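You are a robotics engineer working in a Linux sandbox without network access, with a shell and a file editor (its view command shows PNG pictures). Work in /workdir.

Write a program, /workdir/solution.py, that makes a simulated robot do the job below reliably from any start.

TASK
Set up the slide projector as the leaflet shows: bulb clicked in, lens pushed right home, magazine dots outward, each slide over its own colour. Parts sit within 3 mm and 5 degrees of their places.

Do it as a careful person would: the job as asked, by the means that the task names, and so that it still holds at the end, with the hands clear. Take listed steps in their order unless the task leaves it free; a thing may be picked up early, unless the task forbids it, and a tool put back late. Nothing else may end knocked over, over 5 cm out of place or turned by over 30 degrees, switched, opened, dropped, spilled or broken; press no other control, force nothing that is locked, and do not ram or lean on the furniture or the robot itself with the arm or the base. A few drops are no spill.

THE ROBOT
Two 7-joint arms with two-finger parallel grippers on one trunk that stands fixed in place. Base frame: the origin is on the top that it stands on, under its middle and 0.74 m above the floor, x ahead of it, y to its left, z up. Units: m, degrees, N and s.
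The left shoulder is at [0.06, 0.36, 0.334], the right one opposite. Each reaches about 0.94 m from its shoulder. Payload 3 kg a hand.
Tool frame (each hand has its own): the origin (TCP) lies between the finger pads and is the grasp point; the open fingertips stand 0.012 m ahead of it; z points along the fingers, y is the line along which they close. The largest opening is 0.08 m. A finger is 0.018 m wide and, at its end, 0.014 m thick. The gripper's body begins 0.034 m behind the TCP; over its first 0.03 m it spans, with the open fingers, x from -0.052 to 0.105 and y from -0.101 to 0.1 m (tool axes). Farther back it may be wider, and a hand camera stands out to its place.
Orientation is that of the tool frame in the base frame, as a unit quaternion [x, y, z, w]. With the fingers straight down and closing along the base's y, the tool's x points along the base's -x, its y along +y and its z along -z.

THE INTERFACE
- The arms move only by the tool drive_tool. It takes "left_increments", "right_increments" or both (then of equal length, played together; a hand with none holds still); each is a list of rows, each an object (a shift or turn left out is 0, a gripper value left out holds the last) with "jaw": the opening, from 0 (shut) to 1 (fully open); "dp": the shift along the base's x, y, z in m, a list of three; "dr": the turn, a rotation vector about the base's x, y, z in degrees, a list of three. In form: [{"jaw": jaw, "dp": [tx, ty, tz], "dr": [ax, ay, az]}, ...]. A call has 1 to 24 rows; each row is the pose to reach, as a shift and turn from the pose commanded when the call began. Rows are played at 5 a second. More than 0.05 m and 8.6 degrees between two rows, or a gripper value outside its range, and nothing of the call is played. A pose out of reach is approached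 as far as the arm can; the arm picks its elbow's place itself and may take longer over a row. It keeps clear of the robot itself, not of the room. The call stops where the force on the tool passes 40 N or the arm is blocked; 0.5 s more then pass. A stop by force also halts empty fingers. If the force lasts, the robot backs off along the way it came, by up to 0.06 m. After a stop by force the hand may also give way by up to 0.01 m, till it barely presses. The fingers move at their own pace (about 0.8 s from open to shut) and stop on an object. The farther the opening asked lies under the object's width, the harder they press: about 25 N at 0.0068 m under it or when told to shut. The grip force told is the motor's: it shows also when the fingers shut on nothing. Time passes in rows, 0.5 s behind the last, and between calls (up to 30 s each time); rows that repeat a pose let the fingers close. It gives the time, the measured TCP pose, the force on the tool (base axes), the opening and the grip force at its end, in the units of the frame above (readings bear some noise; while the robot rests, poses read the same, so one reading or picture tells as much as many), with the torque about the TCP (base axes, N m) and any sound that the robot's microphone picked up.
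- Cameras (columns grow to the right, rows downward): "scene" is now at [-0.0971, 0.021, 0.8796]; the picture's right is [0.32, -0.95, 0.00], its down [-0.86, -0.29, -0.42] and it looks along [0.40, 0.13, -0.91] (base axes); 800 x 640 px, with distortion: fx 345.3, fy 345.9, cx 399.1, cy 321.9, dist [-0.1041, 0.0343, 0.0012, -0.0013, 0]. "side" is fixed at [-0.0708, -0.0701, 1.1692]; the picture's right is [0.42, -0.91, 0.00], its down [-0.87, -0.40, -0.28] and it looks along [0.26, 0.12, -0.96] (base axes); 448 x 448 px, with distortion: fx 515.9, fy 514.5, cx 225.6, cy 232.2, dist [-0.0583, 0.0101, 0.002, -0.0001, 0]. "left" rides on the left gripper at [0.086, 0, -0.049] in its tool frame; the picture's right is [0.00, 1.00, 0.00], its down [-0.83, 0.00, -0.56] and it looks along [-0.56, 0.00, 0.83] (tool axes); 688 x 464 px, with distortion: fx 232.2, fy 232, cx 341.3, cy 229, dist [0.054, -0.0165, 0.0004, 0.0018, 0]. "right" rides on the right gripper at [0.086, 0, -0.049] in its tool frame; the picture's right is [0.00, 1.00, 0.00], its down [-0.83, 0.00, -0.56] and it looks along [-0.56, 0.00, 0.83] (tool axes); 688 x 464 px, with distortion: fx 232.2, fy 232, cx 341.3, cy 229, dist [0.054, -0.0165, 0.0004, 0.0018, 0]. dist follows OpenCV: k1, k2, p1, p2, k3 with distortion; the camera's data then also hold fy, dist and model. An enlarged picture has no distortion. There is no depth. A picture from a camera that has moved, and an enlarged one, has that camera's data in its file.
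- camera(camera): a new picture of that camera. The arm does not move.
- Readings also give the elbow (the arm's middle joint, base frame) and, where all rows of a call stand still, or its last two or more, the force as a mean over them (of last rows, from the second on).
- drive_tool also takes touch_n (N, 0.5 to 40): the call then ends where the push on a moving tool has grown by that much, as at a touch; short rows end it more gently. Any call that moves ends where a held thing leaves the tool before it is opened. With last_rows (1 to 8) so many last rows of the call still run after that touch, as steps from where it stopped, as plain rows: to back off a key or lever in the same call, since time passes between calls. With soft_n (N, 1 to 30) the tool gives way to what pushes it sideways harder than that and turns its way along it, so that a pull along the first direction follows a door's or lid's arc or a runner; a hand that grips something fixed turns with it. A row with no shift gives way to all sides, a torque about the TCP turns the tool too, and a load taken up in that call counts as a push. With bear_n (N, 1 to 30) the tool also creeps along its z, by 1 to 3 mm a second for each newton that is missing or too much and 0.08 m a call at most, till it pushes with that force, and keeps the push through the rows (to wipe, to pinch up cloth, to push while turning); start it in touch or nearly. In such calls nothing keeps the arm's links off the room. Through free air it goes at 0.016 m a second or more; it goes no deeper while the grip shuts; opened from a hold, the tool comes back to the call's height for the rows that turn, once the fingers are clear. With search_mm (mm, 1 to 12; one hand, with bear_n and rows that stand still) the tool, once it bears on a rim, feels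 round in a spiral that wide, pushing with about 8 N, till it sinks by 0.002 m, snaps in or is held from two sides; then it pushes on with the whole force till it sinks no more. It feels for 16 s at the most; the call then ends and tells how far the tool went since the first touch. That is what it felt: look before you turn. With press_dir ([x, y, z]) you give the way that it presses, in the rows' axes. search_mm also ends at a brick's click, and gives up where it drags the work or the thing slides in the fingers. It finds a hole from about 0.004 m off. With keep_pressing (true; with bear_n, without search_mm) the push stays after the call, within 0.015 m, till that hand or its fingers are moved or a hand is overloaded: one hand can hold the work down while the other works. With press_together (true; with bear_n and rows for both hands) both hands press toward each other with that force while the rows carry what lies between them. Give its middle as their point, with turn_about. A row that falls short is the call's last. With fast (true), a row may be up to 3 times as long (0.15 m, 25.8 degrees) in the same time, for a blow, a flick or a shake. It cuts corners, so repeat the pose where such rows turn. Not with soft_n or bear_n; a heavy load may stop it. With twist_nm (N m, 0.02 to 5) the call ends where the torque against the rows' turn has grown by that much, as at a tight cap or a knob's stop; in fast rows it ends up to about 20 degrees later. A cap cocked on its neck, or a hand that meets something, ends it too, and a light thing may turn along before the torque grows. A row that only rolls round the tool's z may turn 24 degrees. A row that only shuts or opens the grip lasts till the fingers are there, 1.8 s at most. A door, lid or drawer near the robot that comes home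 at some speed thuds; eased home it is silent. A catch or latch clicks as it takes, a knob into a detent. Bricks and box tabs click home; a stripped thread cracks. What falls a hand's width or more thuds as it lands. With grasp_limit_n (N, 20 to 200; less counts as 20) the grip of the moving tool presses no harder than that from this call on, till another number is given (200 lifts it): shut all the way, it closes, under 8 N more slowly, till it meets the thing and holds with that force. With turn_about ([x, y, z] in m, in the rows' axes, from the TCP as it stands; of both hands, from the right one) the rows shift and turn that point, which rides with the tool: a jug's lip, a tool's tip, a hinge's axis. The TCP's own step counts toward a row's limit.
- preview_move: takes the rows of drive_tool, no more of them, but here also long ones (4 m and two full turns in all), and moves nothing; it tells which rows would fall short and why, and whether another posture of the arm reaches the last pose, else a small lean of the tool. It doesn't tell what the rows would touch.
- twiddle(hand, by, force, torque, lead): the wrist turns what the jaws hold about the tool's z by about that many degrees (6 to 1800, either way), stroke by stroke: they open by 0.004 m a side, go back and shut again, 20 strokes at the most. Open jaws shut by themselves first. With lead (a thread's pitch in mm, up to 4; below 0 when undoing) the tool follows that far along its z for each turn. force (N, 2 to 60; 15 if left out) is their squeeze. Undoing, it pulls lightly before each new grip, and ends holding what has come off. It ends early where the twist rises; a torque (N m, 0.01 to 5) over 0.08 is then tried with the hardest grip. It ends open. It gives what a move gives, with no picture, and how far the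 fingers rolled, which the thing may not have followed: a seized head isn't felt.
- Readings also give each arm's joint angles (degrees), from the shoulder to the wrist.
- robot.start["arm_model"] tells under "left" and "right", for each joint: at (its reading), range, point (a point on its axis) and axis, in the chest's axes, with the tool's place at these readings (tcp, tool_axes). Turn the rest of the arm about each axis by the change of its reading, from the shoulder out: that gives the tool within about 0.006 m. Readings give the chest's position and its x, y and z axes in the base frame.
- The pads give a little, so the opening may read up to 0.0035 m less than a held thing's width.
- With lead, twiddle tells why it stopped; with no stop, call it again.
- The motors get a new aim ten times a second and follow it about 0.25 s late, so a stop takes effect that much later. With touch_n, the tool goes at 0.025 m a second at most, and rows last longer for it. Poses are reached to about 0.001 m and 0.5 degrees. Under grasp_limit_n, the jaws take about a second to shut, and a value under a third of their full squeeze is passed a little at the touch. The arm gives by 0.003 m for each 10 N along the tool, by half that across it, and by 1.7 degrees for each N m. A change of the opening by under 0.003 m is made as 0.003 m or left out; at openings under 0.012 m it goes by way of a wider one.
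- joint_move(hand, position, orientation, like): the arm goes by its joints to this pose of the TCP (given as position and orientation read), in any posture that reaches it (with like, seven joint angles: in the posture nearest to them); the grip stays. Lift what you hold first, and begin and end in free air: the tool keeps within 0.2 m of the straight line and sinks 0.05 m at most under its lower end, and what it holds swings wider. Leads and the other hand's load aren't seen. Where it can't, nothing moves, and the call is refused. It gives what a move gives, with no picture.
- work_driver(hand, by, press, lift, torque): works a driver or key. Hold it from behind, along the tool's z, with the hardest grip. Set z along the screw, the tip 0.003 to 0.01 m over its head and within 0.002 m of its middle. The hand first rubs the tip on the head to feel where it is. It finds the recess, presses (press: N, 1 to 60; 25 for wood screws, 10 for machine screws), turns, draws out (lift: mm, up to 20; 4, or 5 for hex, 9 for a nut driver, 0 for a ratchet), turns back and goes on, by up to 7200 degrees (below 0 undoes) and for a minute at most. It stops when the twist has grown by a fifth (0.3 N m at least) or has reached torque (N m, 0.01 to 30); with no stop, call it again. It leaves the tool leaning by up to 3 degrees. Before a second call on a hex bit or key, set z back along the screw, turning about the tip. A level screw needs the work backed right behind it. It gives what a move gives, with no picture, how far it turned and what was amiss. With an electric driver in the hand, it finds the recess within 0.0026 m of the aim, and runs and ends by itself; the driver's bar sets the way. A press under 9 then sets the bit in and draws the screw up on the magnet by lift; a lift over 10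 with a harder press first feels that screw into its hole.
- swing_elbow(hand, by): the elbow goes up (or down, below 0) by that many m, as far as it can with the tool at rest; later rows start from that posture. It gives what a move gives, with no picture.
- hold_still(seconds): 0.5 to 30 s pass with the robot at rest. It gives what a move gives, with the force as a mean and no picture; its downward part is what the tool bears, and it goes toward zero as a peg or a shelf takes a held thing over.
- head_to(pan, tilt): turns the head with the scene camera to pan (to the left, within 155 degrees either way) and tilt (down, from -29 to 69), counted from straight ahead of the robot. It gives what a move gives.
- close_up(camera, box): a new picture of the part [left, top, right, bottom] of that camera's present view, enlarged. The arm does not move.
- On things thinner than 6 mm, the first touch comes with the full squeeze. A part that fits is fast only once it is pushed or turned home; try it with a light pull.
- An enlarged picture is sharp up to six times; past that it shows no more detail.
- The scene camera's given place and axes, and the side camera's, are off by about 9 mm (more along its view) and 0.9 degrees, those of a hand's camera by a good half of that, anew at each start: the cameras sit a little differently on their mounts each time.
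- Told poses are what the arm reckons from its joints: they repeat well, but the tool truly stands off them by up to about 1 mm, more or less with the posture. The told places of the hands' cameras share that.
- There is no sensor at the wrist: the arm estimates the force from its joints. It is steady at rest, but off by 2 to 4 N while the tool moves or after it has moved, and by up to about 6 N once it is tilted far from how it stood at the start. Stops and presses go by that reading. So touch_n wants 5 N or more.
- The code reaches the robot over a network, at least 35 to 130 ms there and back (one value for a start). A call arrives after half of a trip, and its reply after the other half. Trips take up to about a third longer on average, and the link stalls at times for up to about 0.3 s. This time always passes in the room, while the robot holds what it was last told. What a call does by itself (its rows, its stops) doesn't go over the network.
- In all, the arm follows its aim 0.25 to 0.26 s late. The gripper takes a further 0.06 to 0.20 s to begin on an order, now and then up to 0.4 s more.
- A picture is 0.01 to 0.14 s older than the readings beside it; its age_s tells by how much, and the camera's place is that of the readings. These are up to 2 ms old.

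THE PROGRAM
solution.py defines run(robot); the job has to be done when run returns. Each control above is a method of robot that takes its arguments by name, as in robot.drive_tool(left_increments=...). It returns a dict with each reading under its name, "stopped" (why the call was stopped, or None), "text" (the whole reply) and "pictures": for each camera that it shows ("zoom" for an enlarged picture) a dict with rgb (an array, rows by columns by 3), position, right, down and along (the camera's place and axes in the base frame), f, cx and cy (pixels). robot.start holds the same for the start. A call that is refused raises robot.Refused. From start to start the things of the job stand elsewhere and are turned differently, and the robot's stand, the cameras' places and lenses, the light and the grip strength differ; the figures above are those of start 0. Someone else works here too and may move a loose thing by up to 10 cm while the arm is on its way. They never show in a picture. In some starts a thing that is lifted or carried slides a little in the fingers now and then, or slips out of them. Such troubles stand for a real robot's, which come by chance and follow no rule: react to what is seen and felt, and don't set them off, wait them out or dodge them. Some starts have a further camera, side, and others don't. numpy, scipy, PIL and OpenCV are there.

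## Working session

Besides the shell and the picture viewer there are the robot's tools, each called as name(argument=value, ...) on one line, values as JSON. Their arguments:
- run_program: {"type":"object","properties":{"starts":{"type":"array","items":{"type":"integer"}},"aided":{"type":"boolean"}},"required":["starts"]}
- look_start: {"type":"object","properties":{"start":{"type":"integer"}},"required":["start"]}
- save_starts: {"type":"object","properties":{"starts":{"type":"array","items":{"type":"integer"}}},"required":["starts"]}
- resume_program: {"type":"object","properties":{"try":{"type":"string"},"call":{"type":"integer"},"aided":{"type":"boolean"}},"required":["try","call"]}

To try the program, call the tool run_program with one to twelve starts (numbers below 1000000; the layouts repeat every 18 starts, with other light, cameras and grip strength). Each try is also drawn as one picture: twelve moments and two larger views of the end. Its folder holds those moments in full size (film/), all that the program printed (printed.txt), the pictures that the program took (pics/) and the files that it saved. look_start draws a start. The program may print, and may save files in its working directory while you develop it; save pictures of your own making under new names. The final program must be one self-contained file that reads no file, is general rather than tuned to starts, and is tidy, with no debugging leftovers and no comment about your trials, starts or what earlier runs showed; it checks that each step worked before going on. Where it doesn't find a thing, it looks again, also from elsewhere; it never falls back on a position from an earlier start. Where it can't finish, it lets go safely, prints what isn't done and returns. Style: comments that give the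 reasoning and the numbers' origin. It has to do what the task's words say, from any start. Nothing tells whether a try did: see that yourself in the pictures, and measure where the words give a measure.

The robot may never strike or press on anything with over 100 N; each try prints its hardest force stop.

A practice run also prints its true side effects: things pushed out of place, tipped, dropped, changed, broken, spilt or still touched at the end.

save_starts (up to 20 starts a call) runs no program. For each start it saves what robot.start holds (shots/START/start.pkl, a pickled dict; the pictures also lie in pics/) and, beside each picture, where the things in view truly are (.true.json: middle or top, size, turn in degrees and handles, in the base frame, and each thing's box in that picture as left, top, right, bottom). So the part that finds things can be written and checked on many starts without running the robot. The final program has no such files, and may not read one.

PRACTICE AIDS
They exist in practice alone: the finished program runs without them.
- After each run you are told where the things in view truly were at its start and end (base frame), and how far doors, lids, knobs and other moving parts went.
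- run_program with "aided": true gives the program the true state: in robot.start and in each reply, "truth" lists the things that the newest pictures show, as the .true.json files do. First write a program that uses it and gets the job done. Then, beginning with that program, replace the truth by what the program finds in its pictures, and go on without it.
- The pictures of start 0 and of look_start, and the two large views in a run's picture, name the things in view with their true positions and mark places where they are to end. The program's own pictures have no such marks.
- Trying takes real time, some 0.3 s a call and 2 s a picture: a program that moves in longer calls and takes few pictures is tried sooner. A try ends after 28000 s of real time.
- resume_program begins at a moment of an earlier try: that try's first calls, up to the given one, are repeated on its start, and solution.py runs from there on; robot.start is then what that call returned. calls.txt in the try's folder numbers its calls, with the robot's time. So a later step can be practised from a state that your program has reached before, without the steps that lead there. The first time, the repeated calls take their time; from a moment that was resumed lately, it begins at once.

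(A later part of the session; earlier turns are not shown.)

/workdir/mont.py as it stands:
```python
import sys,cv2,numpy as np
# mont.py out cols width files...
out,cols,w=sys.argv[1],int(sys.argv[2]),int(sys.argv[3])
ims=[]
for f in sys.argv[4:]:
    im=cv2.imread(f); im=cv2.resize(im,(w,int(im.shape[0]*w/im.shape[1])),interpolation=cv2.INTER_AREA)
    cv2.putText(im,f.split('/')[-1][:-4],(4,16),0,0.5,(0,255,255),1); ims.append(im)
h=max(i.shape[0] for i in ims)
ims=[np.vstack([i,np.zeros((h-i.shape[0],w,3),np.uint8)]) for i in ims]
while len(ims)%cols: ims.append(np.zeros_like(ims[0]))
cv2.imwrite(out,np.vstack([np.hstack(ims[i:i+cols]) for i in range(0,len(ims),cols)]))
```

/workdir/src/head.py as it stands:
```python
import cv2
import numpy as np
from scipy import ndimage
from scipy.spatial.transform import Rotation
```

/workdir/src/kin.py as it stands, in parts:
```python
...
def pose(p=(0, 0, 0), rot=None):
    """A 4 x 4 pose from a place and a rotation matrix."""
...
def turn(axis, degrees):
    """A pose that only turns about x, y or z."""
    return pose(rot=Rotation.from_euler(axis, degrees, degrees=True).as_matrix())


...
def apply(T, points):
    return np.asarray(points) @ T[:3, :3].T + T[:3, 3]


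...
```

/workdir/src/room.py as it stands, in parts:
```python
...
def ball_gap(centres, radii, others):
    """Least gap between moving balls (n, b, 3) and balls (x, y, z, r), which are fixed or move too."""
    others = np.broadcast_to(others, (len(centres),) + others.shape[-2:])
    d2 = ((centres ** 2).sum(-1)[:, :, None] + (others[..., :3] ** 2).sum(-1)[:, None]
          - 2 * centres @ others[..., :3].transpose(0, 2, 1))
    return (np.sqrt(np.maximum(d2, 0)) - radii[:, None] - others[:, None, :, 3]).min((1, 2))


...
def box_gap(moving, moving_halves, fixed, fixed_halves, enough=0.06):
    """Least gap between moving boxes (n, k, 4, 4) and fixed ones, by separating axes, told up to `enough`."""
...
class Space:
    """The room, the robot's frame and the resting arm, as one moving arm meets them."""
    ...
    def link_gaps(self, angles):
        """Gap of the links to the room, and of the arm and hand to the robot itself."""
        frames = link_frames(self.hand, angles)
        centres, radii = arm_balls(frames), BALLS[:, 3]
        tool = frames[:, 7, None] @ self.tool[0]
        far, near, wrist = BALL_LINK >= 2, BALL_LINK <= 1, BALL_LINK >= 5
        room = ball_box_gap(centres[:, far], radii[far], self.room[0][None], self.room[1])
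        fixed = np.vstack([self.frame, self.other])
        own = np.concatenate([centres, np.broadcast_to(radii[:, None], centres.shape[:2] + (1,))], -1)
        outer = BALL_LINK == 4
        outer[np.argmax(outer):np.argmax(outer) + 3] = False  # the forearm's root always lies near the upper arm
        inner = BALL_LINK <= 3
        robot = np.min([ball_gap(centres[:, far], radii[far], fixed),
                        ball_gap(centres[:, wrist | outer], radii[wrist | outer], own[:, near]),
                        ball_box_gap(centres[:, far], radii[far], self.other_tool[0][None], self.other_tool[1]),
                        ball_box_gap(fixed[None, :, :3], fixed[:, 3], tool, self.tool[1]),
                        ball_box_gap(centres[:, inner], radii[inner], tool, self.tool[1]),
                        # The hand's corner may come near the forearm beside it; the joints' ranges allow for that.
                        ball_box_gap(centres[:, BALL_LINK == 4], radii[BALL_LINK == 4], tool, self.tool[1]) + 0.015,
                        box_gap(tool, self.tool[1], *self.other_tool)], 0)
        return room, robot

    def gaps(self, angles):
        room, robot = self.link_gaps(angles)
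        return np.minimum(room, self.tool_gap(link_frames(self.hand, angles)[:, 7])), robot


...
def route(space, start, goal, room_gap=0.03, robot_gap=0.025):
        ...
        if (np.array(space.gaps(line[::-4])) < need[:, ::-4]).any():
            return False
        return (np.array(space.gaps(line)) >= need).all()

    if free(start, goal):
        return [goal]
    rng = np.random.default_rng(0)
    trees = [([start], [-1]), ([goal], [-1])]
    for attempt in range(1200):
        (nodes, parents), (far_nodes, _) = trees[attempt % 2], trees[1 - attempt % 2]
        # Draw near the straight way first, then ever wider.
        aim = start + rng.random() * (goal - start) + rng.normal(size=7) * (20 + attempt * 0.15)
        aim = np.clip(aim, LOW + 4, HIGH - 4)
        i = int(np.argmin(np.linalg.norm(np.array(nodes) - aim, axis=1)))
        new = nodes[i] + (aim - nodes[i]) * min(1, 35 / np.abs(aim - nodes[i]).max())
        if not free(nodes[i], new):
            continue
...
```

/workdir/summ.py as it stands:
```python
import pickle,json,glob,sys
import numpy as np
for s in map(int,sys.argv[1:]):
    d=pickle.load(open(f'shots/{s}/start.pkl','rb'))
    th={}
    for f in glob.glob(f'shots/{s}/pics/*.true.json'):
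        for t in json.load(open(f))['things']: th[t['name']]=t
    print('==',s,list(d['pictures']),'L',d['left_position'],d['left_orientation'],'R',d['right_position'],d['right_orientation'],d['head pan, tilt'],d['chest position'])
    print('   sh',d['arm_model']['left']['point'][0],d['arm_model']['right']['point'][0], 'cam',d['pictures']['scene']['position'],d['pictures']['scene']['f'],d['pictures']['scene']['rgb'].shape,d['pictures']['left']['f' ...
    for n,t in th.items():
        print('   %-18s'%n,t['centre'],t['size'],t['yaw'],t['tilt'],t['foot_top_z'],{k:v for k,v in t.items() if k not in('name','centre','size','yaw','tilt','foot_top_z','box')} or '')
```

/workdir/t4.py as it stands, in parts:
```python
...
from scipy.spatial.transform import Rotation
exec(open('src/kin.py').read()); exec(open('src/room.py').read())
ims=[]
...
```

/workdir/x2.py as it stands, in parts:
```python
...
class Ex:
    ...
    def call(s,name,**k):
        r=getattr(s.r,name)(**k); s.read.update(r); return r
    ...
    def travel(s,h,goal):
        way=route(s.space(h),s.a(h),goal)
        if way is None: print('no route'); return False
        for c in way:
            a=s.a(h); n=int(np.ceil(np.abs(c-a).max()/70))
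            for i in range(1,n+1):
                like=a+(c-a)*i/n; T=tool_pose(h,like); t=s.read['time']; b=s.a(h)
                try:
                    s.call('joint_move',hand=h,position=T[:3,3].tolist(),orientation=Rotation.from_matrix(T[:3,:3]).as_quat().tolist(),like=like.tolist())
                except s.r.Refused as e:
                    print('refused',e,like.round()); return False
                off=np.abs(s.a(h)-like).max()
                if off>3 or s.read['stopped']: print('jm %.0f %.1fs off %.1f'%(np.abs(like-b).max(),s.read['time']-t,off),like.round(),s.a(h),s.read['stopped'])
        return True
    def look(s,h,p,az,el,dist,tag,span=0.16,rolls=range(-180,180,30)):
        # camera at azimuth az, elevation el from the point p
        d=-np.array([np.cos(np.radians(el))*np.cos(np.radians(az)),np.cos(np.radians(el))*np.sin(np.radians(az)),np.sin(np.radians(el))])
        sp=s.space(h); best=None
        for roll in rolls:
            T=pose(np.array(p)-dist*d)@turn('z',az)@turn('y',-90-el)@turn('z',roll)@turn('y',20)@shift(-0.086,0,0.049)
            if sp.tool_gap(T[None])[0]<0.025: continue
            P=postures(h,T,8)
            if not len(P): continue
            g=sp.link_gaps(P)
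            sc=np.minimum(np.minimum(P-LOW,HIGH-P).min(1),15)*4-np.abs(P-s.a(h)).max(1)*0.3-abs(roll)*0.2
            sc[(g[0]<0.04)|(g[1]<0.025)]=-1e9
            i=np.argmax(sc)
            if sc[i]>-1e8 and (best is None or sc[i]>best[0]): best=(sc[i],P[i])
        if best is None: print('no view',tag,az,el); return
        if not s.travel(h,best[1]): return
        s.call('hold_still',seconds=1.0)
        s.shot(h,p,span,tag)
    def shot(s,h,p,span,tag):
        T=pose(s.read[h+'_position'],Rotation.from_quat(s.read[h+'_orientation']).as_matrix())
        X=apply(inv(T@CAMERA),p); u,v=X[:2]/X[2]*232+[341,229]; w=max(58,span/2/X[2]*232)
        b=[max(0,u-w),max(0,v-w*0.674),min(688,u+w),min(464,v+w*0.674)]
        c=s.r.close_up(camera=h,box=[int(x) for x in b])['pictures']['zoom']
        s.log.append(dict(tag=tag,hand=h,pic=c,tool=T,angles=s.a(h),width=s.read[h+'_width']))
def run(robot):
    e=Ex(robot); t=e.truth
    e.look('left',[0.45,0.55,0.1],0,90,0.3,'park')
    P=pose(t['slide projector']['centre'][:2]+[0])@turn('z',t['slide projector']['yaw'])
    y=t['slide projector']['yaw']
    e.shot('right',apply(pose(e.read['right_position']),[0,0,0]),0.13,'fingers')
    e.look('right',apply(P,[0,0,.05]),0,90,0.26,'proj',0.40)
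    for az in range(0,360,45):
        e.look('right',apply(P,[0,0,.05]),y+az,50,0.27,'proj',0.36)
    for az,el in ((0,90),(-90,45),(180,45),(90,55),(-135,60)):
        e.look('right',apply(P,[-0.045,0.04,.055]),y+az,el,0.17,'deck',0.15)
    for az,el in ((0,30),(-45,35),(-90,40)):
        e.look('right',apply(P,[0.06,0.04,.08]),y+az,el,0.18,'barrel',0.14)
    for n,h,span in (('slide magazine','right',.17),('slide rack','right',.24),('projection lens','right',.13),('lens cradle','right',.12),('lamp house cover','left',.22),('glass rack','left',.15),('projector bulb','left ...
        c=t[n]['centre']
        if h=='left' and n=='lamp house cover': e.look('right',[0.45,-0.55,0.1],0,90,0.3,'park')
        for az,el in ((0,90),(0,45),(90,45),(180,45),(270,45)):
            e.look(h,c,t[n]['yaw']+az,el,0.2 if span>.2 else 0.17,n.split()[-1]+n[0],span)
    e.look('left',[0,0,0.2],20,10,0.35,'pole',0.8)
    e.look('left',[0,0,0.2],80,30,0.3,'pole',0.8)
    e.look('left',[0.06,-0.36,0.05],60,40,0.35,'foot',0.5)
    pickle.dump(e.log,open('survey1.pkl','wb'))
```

run_program(starts=[1], aided=true)

```text
start 1: the program ran to its end; ended at 248 s after 128 calls; force stops 0; side effects: none; picture: runs/007_start1/film.png
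truly, at the start (base frame, m): slide projector middle [0.288, 0.007, 0.059], turned -74.0 degrees; condenser lens middle [0.256, 0.244, 0.03], turned -93.0 degrees; heat filter middle [0.254, 0.2, 0.03], turned -93.0 degrees; lamp house cover middle [0.367, 0.328, 0.048], turned -89.0 degrees; projection lens middle [0.357, -0.192, 0.023], turned 94.0 degrees; slide magazine middle [0.385, -0.448, 0.014], turned 116.0 degrees; red slide middle [0.262, -0.343, 0.029], turned -71.0 degrees; white slide middle [0.226, -0.242, 0.029], turned -71.0 degrees; blue slide middle [0.274, -0.377, 0.029], turned -71.0 degrees; yellow slide middle [0.238, -0.276, 0.029], turned -71.0 degrees; green slide middle [0.25, -0.31, 0.029], turned -71.0 degrees; projector bulb middle [0.176, 0.28, 0.014], turned 34.0 degrees; leaflet middle [0.588, -0.028, 0.133], turned -88.0 degrees; lens cradle middle [0.425, -0.225, 0.008], turned -90.0 degrees; slide rack middle [0.25, -0.31, 0.009], turned -71.0 degrees; glass rack middle [0.255, 0.222, 0.01], turned -93.0 degrees
truly, at the end (base frame, m): slide projector middle [0.288, 0.007, 0.059], turned -74.0 degrees; condenser lens middle [0.256, 0.244, 0.03], turned -93.0 degrees; heat filter middle [0.254, 0.2, 0.03], turned -93.0 degrees; lamp house cover middle [0.367, 0.328, 0.048], turned -89.0 degrees; projection lens middle [0.357, -0.192, 0.023], turned 94.0 degrees; slide magazine middle [0.385, -0.448, 0.014], turned 116.0 degrees; red slide middle [0.262, -0.343, 0.029], turned -71.0 degrees; white slide middle [0.226, -0.242, 0.029], turned -71.0 degrees; blue slide middle [0.274, -0.377, 0.029], turned -71.0 degrees; yellow slide middle [0.238, -0.276, 0.029], turned -71.0 degrees; green slide middle [0.25, -0.31, 0.029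], turned -71.0 degrees; projector bulb middle [0.176, 0.28, 0.014], turned 34.0 degrees; slide rack middle [0.25, -0.31, 0.009], turned -71.0 degrees; lens cradle middle [0.425, -0.225, 0.008], turned -90.0 degrees; leaflet middle [0.588, -0.028, 0.133], turned -88.0 degrees
1.1  154.9 -105.8  -19.7   92.7] None
jm 35 2.2s off 3.3 [117. -24. -86. 154. -81.  -0.  91.] [116.  -23.2 -85.4 154.7 -78.1  -0.7  88.3] None
jm 47 1.8s off 5.2 [117. -18. -55. 156. -75.  46.  80.] [111.6 -16.1 -50.3 156.1 -73.3  44.3  79. ] None
jm 57 3.1s off 7.2 [ 121.  -25.  -62.  141. -124.  -13.   47.] [ 119.2  -23.9  -61.6  142.7 -117.   -14.    40.1] None
jm 36 1.8s off 3.9 [  73.    9.  -76.  156. -106.   12.   63.] [  69.5    6.3  -72.8  156.9 -105.8   14.2   61.3] None
jm 64 2.7s off 3.1 [  32.  -77. -115.  156.  -56.   42.   32.] [  32.9  -74.1 -115.1  156.2  -53.1   40.3   30.2] None
jm 34 2.3s off 3.8 [ 133.  -40. -143.  113.  -26.   87.   80.] [ 130.   -41.4 -139.6  112.2  -28.3   88.7   81.8] None
jm 65 2.9s off 3.1 [ 65. -44. -89. 133. -69.  67.  70.] [ 65.1 -41.3 -89.5 133.5 -66.5  64.4  68.9] None
jm 34 1.6s off 4.7 [ 88. -76. -86. 161. -66.  91.  48.] [ 87.6 -71.1 -85.3 161.4 -64.7  87.3  46.4] None
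no route
jm 35 7.5s off 4.3 [ 83. -72. -94. 159. -30.  82.  78.] [ 83.2 -67.2 -92.8 159.7 -26.5  80.6  75.2] None
jm 42 2.4s off 8.2 [ 133.   11. -128.  155.    6.   69.   75.] [ 125.5   13.6 -120.1  155.3    8.2   69.    73. ] None
jm 40 2.1s off 10.1 [ 151.   54. -137.  170.   29.   63.   54.] [ 142.3   61.6 -127.7  168.6   39.3   68.9   45.4] None
no view racks 199.0 45
jm 35 2.2s off 8.1 [ 161.   36. -131.  170.   14.   47.   64.] [ 155.3   40.1 -123.5  170.    22.    48.9   58.2] None
jm 60 2.5s off 3.7 [105. -23. -81. 159. 135. -14.   0.] [104.3 -23.8 -79.9 159.3 132.2 -13.8   3.7] None
no view lensp 94.0 45
no route
jm 46 6.9s off 5.0 [104. -27. -83. 157. 144. -13.  50.] [103.3 -27.7 -82.1 158.1 139.7 -13.1  54.9] None
jm 41 1.8s off 12.2 [103. -30. -87. 155. 155. -12.  96.] [103.5 -29.2 -90.7 154.2 164.8 -11.8  83.8] None
no view lensp 364.0 45
no view cradlel -90.0 45
no view cradlel 0.0 45
no view cradlel 90.0 45
no route
jm 29 7.5s off 3.9 [102.  11. -74. 155. 131. -19.  58.] [102.4  10.6 -73.7 156.  127.4 -19.   62.3] None
no route
jm 46 7.1s off 3.9 [ 28.  -4. -21. 115. -28.  99. -17.] [ 31.7  -4.5 -24.5 115.2 -28.2  99.4 -16.9] None
jm 46 1.8s off 6.1 [ -2. -19.   3. 140. 103.  -9. -77.] [ -2.5 -19.5   4.2 141.2  97.6  -8.3 -70.7] None
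jm 45 1.8s off 3.2 [-37. -41.  54. 169.  44.  71. -27.] [-33.8 -38.5  50.7 169.1  41.8  69.6 -25.2] None
no view rackg -93.0 45
no view rackg -3.0 45
no view rackg 87.0 45
no view rackg 177.0 45
no route
no route
no view bulbp 124.0 45
no view bulbp 214.0 45
no route
no route
no view pole 80 30
```

```bash
cd /workdir; ls runs/007_start1 runs/007_start1/pics | head -20; cat > dump.py <<'E'
import pickle,sys,cv2,os
L=pickle.load(open(sys.argv[1],'rb')); d=sys.argv[2]; os.makedirs(d,exist_ok=True)
for i,l in enumerate(L):
    cv2.imwrite(f'{d}/{i:02d}_{l["tag"]}.png',l['pic']['rgb'][...,::-1])
print(os.listdir(d).__len__(), [f'{i}{l["tag"]}' for i,l in enumerate(L)])
E
python3 dump.py runs/007_start1/survey1.pkl s1; python3 mont.py v/a.png 3 660 s1/0[1-9]*.png
```

```text
runs/007_start1:
calls.txt
film
film.png
pics
printed.txt
solution.py
survey1.pkl

runs/007_start1/pics:
000_left.json
000_left.png
000_right.json
000_right.png
000_scene.json
000_scene.png
000_side.json
000_side.png
003_zoom.json
003_zoom.png
31 ['0park', '1fingers', '2proj', '3proj', '4proj', '5proj', '6proj', '7proj', '8deck', '9deck', '10barrel', '11barrel', '12barrel', '13magazines', '14magazines', '15magazines', '16magazines', '17magazines', '18racks', '19racks', '20racks', '21lensp', '22lensp', '23cradlel', '24park', '25coverl', '26coverl', '27coverl', '28coverl', '29rackg', '30foot']
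```

View /workdir/v/a.png

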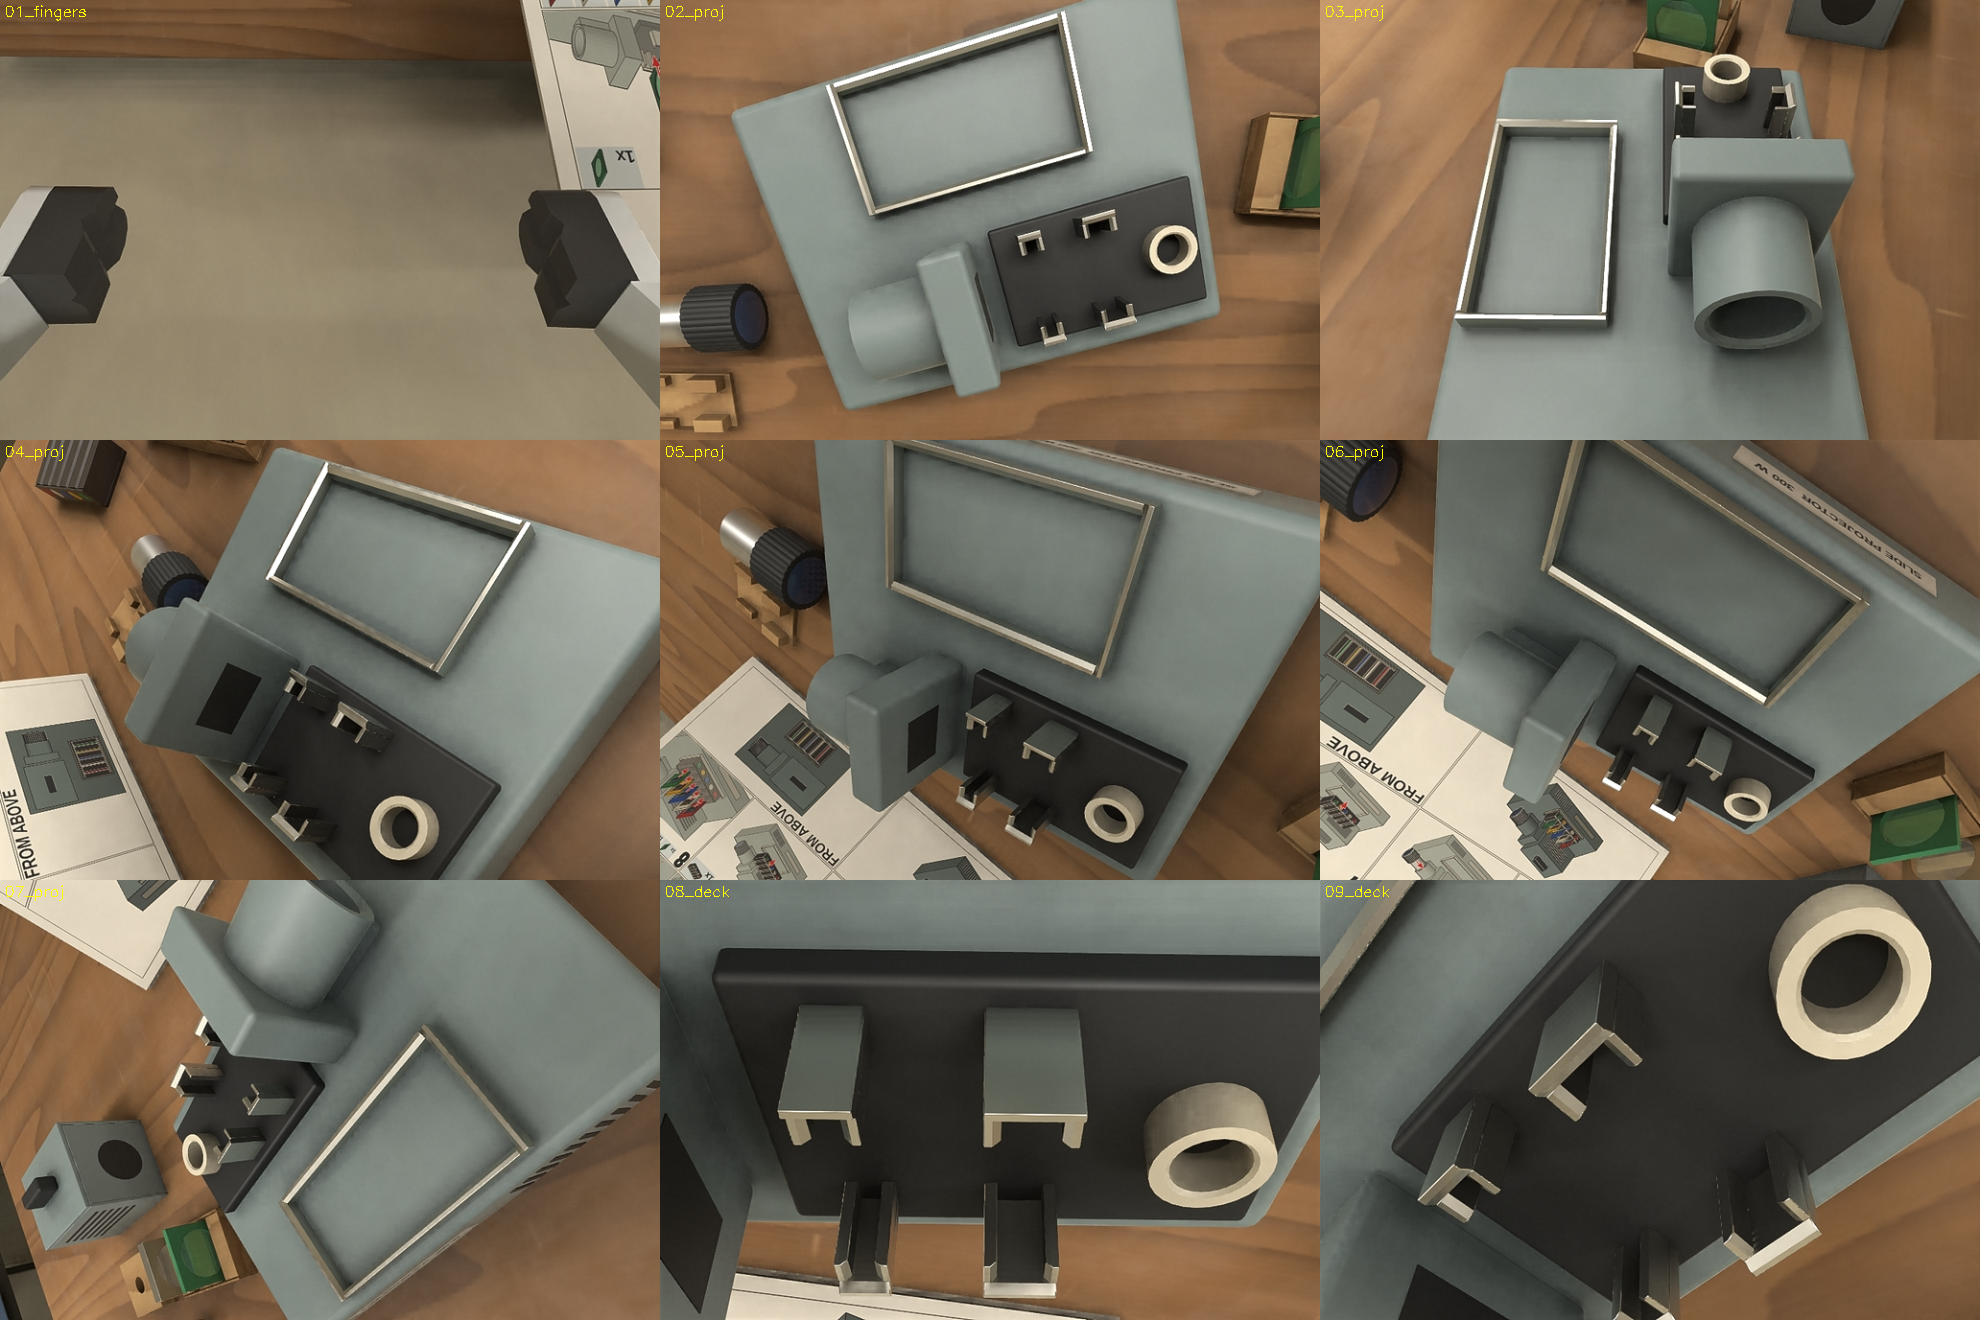

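```bash
cd /workdir; python3 mont.py v/a.png 4 500 s1/1[1-9]*.png s1/2[1-3]*.png s1/2[5-9]*.png s1/30*.png s1/20*.png s1/10*
```

```text
(no output)
```

View /workdir/v/a.png

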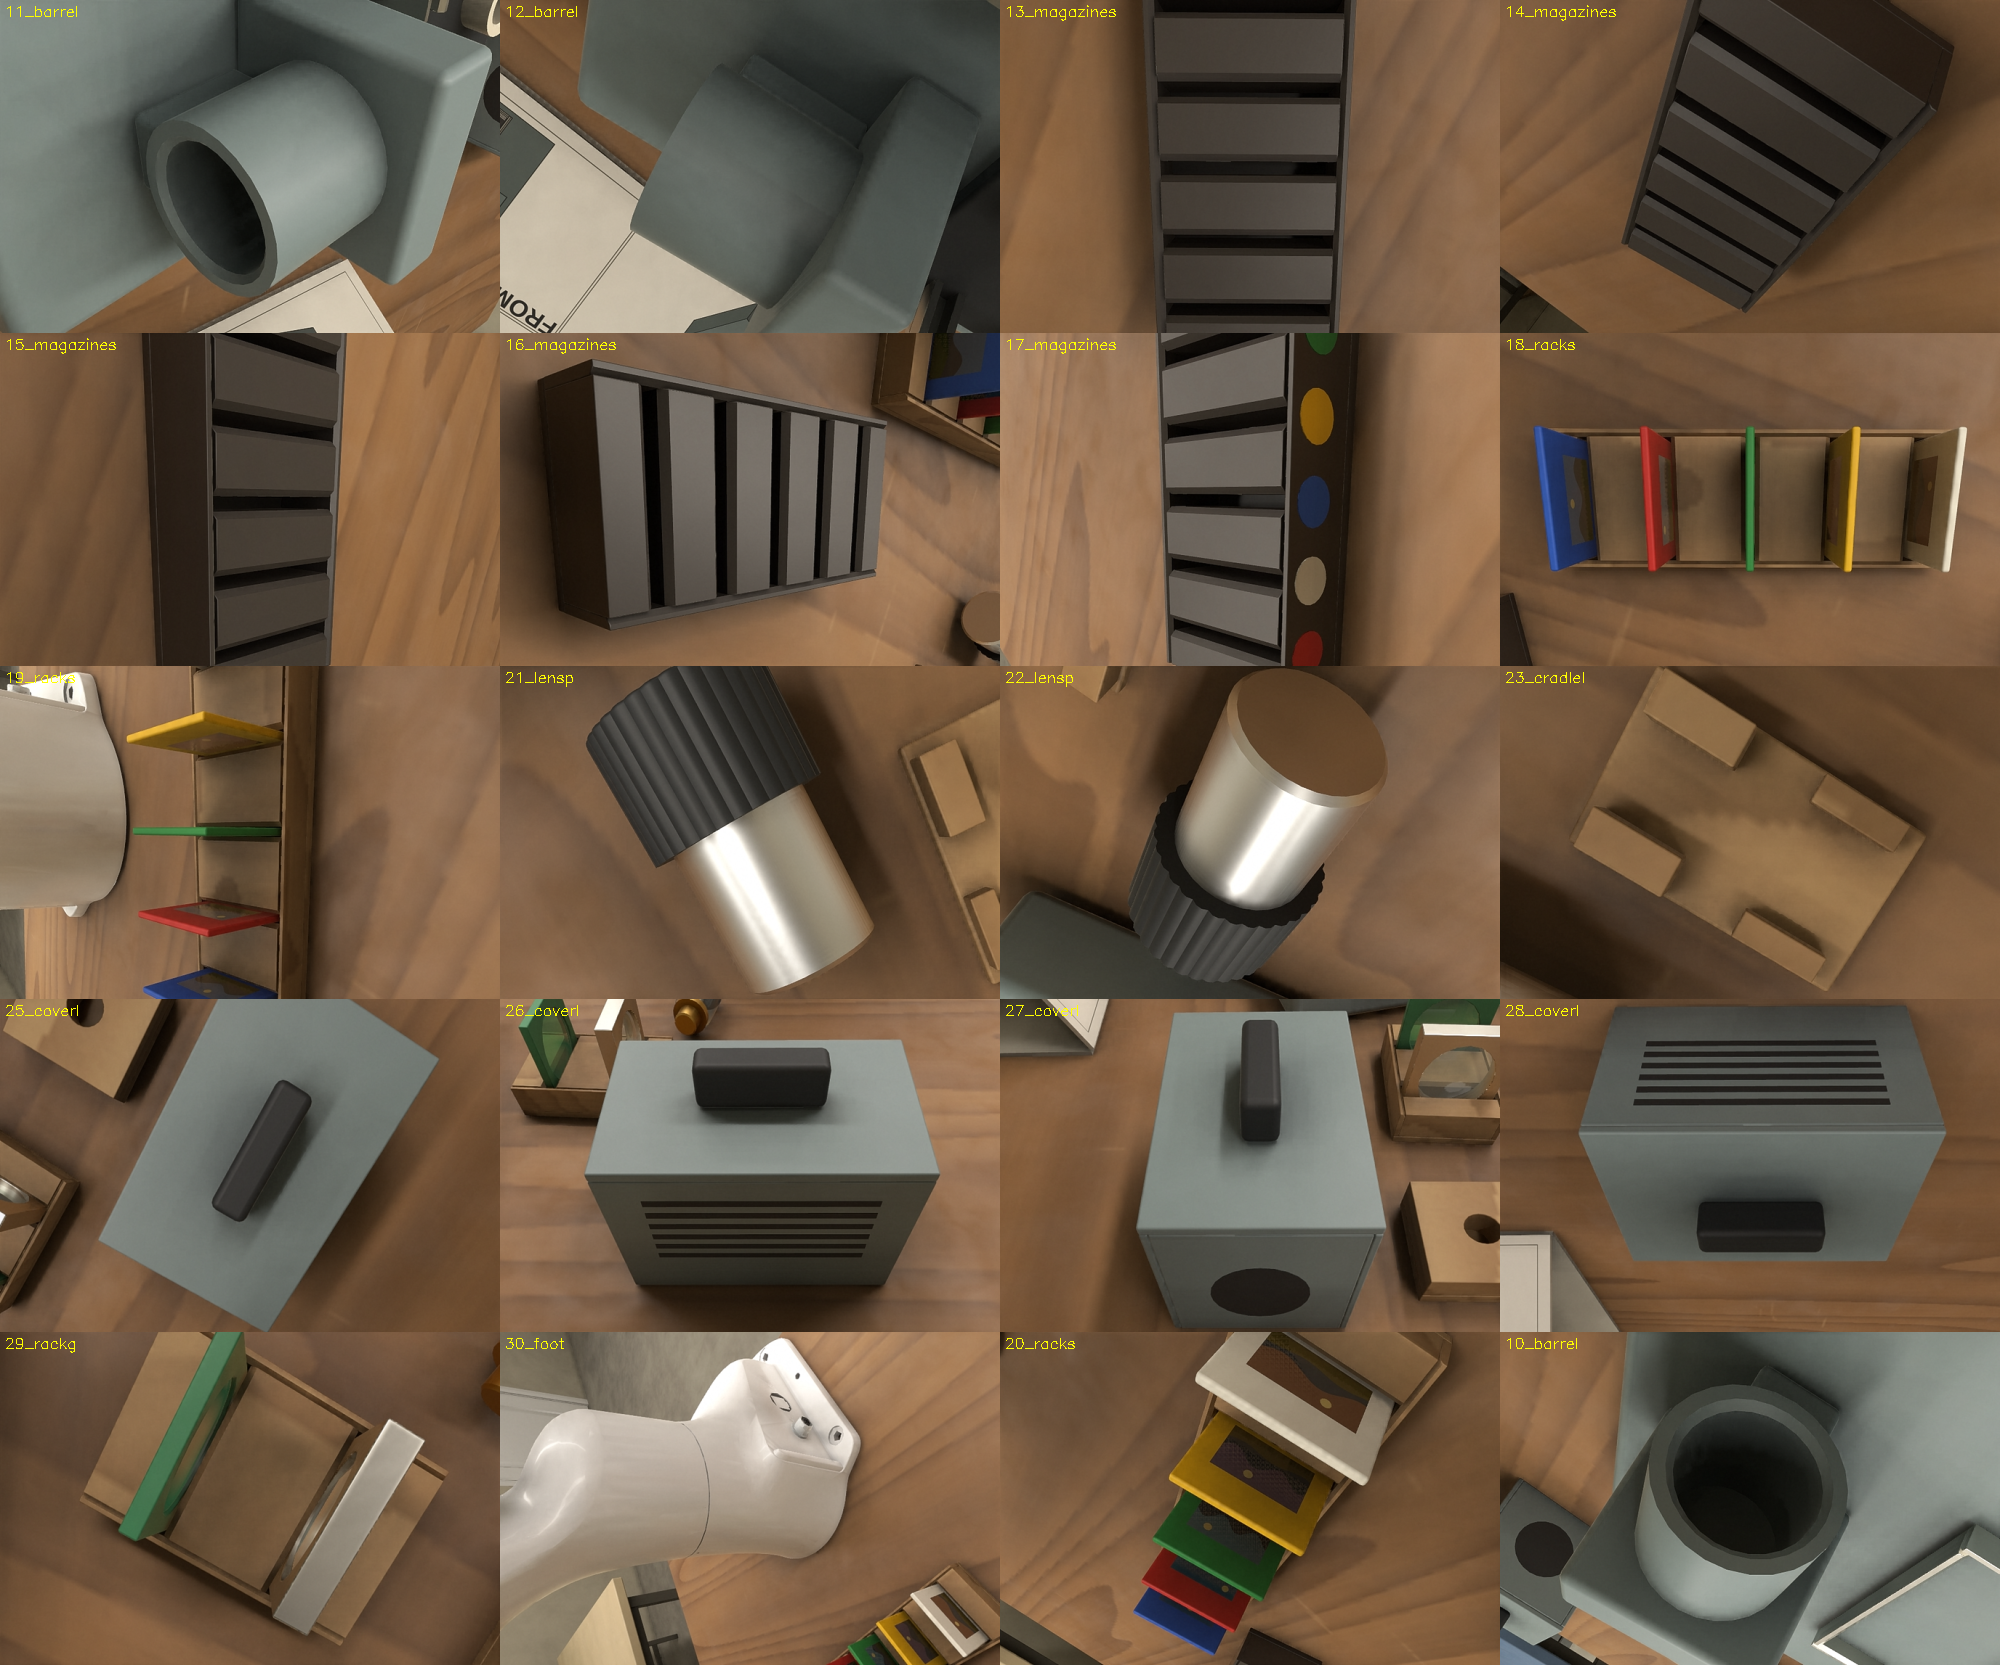

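```bash
cd /workdir
python3 - <<'E'
import re
s=open('src/room.py').read()
s=s.replace("""        robot = np.min([ball_gap(centres[:, far], radii[far], fixed),""","""        self.terms = ([ball_gap(centres[:, far], radii[far], fixed),""").replace("""box_gap(tool, self.tool[1], *self.other_tool)], 0)
""","""box_gap(tool, self.tool[1], *self.other_tool)])
        robot = np.min(self.terms, 0)
""")
open('src/room.py','w').write(s)
E
cat > t5.py <<'E'
import numpy as np, pickle, glob, cv2, time
from scipy.spatial.transform import Rotation
exec(open('src/kin.py').read()); exec(open('src/room.py').read())
np.set_printoptions(precision=3,suppress=True,linewidth=200)
sp=Space('right',[],[5,-23,-28,137,-11,64,-16],0.08)
for a in ([2.2, -11.5, 0.2, 133.4, 0.0, 58.0, 2.4],[70.3,-72.9,-59.1,163.9,-56.3,81.7,-123.9],[0,-20,0,173,0,58,0],[0,-20,0,120,0,170,0],[0,-20,0,120,0,170,90],[0,-20,0,120,0,150,90],[0,-20,0,120,0,150,0],[0,-20,0,120,0,150,-90],[0,-20,0,120,0,150,-180]):
    sp.gaps(np.array([a])); print(a,np.array(sp.terms).ravel())
E
python3 t5.py
```

```text
[2.2, -11.5, 0.2, 133.4, 0.0, 58.0, 2.4] [0.274 0.192 0.662 0.385 0.287 0.046 0.06 ]
[70.3, -72.9, -59.1, 163.9, -56.3, 81.7, -123.9] [0.222 0.051 0.695 0.238 0.113 0.062 0.06 ]
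[0, -20, 0, 173, 0, 58, 0] [0.181 0.081 0.691 0.099 0.057 0.044 0.06 ]
[0, -20, 0, 120, 0, 170, 0] [ 0.251  0.219  0.703  0.396  0.05  -0.014  0.06 ]
[0, -20, 0, 120, 0, 170, 90] [ 0.251  0.219  0.703  0.357  0.037 -0.017  0.06 ]
[0, -20, 0, 120, 0, 150, 90] [0.251 0.219 0.703 0.348 0.081 0.032 0.06 ]
[0, -20, 0, 120, 0, 150, 0] [0.251 0.219 0.703 0.38  0.08  0.035 0.06 ]
[0, -20, 0, 120, 0, 150, -90] [0.251 0.219 0.703 0.348 0.081 0.032 0.06 ]
[0, -20, 0, 120, 0, 150, -180] [0.251 0.219 0.703 0.362 0.129 0.044 0.06 ]
```

```bash
cd /workdir; python3 - <<'E'
s=open('x2.py').read()
s=s[:s.index('def run(robot)')]
open('ex.py','w').write(s)
E
cat > x3.py <<'E'
def run(robot):
    e=Ex(robot); t=e.truth
    e.look('left',[0.5,0.45,0.0],180,90,0.25,'park')
    e.look('right',[0.5,-0.55,0.0],180,90,0.25,'park')
    for jaw in (1,0.75,0.5,0.25,0.0,1):
        e.call('drive_tool',left_increments=[{'jaw':jaw}]*3,right_increments=[{'jaw':jaw}]*3)
        e.call('hold_still',seconds=0.5)
        for h in('left','right'):
            T=pose(e.read[h+'_position'],Rotation.from_quat(e.read[h+'_orientation']).as_matrix())
            w=e.read[h+'_width']
            for sgn in ((1,-1) if jaw>0.3 else (0,)):
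                e.shot(h,apply(T,[0,sgn*(w/2+0.008),-0.003]),0.055 if sgn else 0.07,'fing')
    P=pose(t['slide projector']['centre'][:2]+[0])@turn('z',t['slide projector']['yaw'])
    y=t['slide projector']['yaw']
    for h in('left','right'):
        for roll in (0,60,120,180,-120,-60):
            e.look(h,apply(P,[0,0,.05]),0,90,0.25,'proj',0.42,rolls=[roll])
        for az in (45,135,225,315):
            e.look(h,apply(P,[0,0,.05]),y+az,60,0.27,'proj',0.40)
        if h=='left':
            for n,span in (('projector bulb',.09),('condenser lens',.13)):
                c=t[n]['centre']
                for az,el in ((0,90),(0,55),(90,55),(180,55),(270,55)):
                    e.look(h,c,t[n]['yaw']+az,el,0.19,n.split()[-1]+n[0],span)
            e.look('left',[0.5,0.45,0.0],180,90,0.25,'park')
    L=pose(t['leaflet']['centre'])@turn('z',t['leaflet']['yaw'])
    for x,z in ((-0.05,0.04),(0.06,0.04),(0.15,0.04),(-0.15,-0.01),(-0.05,-0.01),(0.06,-0.01),(0.15,-0.01),(0.1,-0.08),(-0.1,-0.08)):
        e.look('right',apply(L,[x,-0.045+0.4*z,z]),180,45,0.22,'leaf',0.15)
    e.look('right',[0,0,0.25],-30,30,0.4,'pole',0.9)
    e.look('right',[0.06,0.36,0.05],-70,50,0.35,'foot',0.4)
    e.look('right',[0.06,0.36,0.05],-30,40,0.35,'foot',0.4)
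    e.look('right',[0.25,0.4,0.45],-80,0,0.5,'arm',1.0)
    pickle.dump(e.log,open('survey2.pkl','wb'))
E
sed -i 's/for attempt in range(1200)/for attempt in range(600)/' src/room.py; sed -i 's/g\[1\]<0.025/g[1]<0.02/; s/if off>3 or/if off>10 or/' ex.py
cat src/head.py src/kin.py src/room.py ex.py x3.py > solution.py
```

```text
(no output)
```

run_program(starts=[5], aided=true)

```text
start 5: the program ran to its end; ended at 228 s after 161 calls; force stops 0; side effects: none; picture: runs/008_start5/film.png
truly, at the start (base frame, m): slide projector middle [0.253, -0.03, 0.059], turned 4.0 degrees; condenser lens middle [0.205, 0.253, 0.03], turned -115.0 degrees; heat filter middle [0.186, 0.213, 0.03], turned -115.0 degrees; lamp house cover middle [0.393, 0.203, 0.048], turned -77.0 degrees; projection lens middle [0.518, -0.281, 0.023], turned 64.0 degrees; slide magazine middle [0.409, -0.422, 0.014], turned -63.0 degrees; red slide middle [0.268, -0.293, 0.029], turned -93.0 degrees; white slide middle [0.272, -0.186, 0.029], turned -93.0 degrees; blue slide middle [0.266, -0.329, 0.029], turned -93.0 degrees; yellow slide middle [0.271, -0.222, 0.029], turned -93.0 degrees; green slide middle [0.269, -0.257, 0.029], turned -93.0 degrees; projector bulb middle [0.39, 0.379, 0.014], turned 172.0 degrees; leaflet middle [0.627, 0.027, 0.133], turned -95.0 degrees; lens cradle middle [0.425, -0.225, 0.008], turned -90.0 degrees
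truly, at the end (base frame, m): slide projector middle [0.253, -0.03, 0.059], turned 4.0 degrees; condenser lens middle [0.205, 0.253, 0.03], turned -115.0 degrees; heat filter middle [0.186, 0.213, 0.03], turned -115.0 degrees; lamp house cover middle [0.393, 0.203, 0.048], turned -77.0 degrees; projection lens middle [0.518, -0.281, 0.023], turned 64.0 degrees; slide magazine middle [0.409, -0.422, 0.014], turned -63.0 degrees; red slide middle [0.268, -0.293, 0.029], turned -93.0 degrees; white slide middle [0.272, -0.186, 0.029], turned -93.0 degrees; blue slide middle [0.266, -0.329, 0.029], turned -93.0 degrees; yellow slide middle [0.271, -0.222, 0.029], turned -93.0 degrees; green slide middle [0.269, -0.257, 0.029], turned -93.0 degrees; projector bulb middle [0.39, 0.379, 0.014], turned 172.0 degrees; lamp block middle [0.26, 0.345, 0.01], turned -90.0 degrees; leaflet middle [0.627, 0.027, 0.133], turned -95.0 degrees; lens cradle middle [0.425, -0.225, 0.008], turned -90.0 degrees; glass rack middle [0.195, 0.233, 0.01], turned -115.0 degrees
no route
no route
no route
no route
jm 60 6.8s off 10.2 [ 77.  -1. -40. 113.  30.  65. -24.] [ 66.7  -0.8 -29.9 112.4  30.   65.8 -23.8] None
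refused it found no way there; nothing moved [120.  38. -54.  99.  13.  90.  24.]
jm 59 2.4s off 11.4 [  46.  -56. -106.  160.  144.   -9. -104.] [  45.2  -55.7 -102.6  161.8  135.3   -8.9  -92.6] None
no route
no route
no view lensc 155.0 55
no route
no route
no route
no route
no route
no route
no view leaf 180 45
no view leaf 180 45
```

```bash
cd /workdir; python3 dump.py runs/008_start5/survey2.pkl s2; python3 mont.py v/a.png 4 500 s2/*bulb* s2/*lensc* s2/*leaf* s2/*pole* s2/*foot* s2/*arm*
```

```text
50 ['0park', '1fing', '2fing', '3fing', '4fing', '5fing', '6fing', '7fing', '8fing', '9fing', '10fing', '11fing', '12fing', '13fing', '14fing', '15fing', '16fing', '17fing', '18fing', '19fing', '20fing', '21proj', '22proj', '23proj', '24proj', '25proj', '26proj', '27bulbp', '28bulbp', '29bulbp', '30bulbp', '31bulbp', '32lensc', '33lensc', '34park', '35proj', '36proj', '37proj', '38proj', '39proj', '40proj', '41leaf', '42leaf', '43leaf', '44leaf', '45leaf', '46pole', '47foot', '48foot', '49arm']
```

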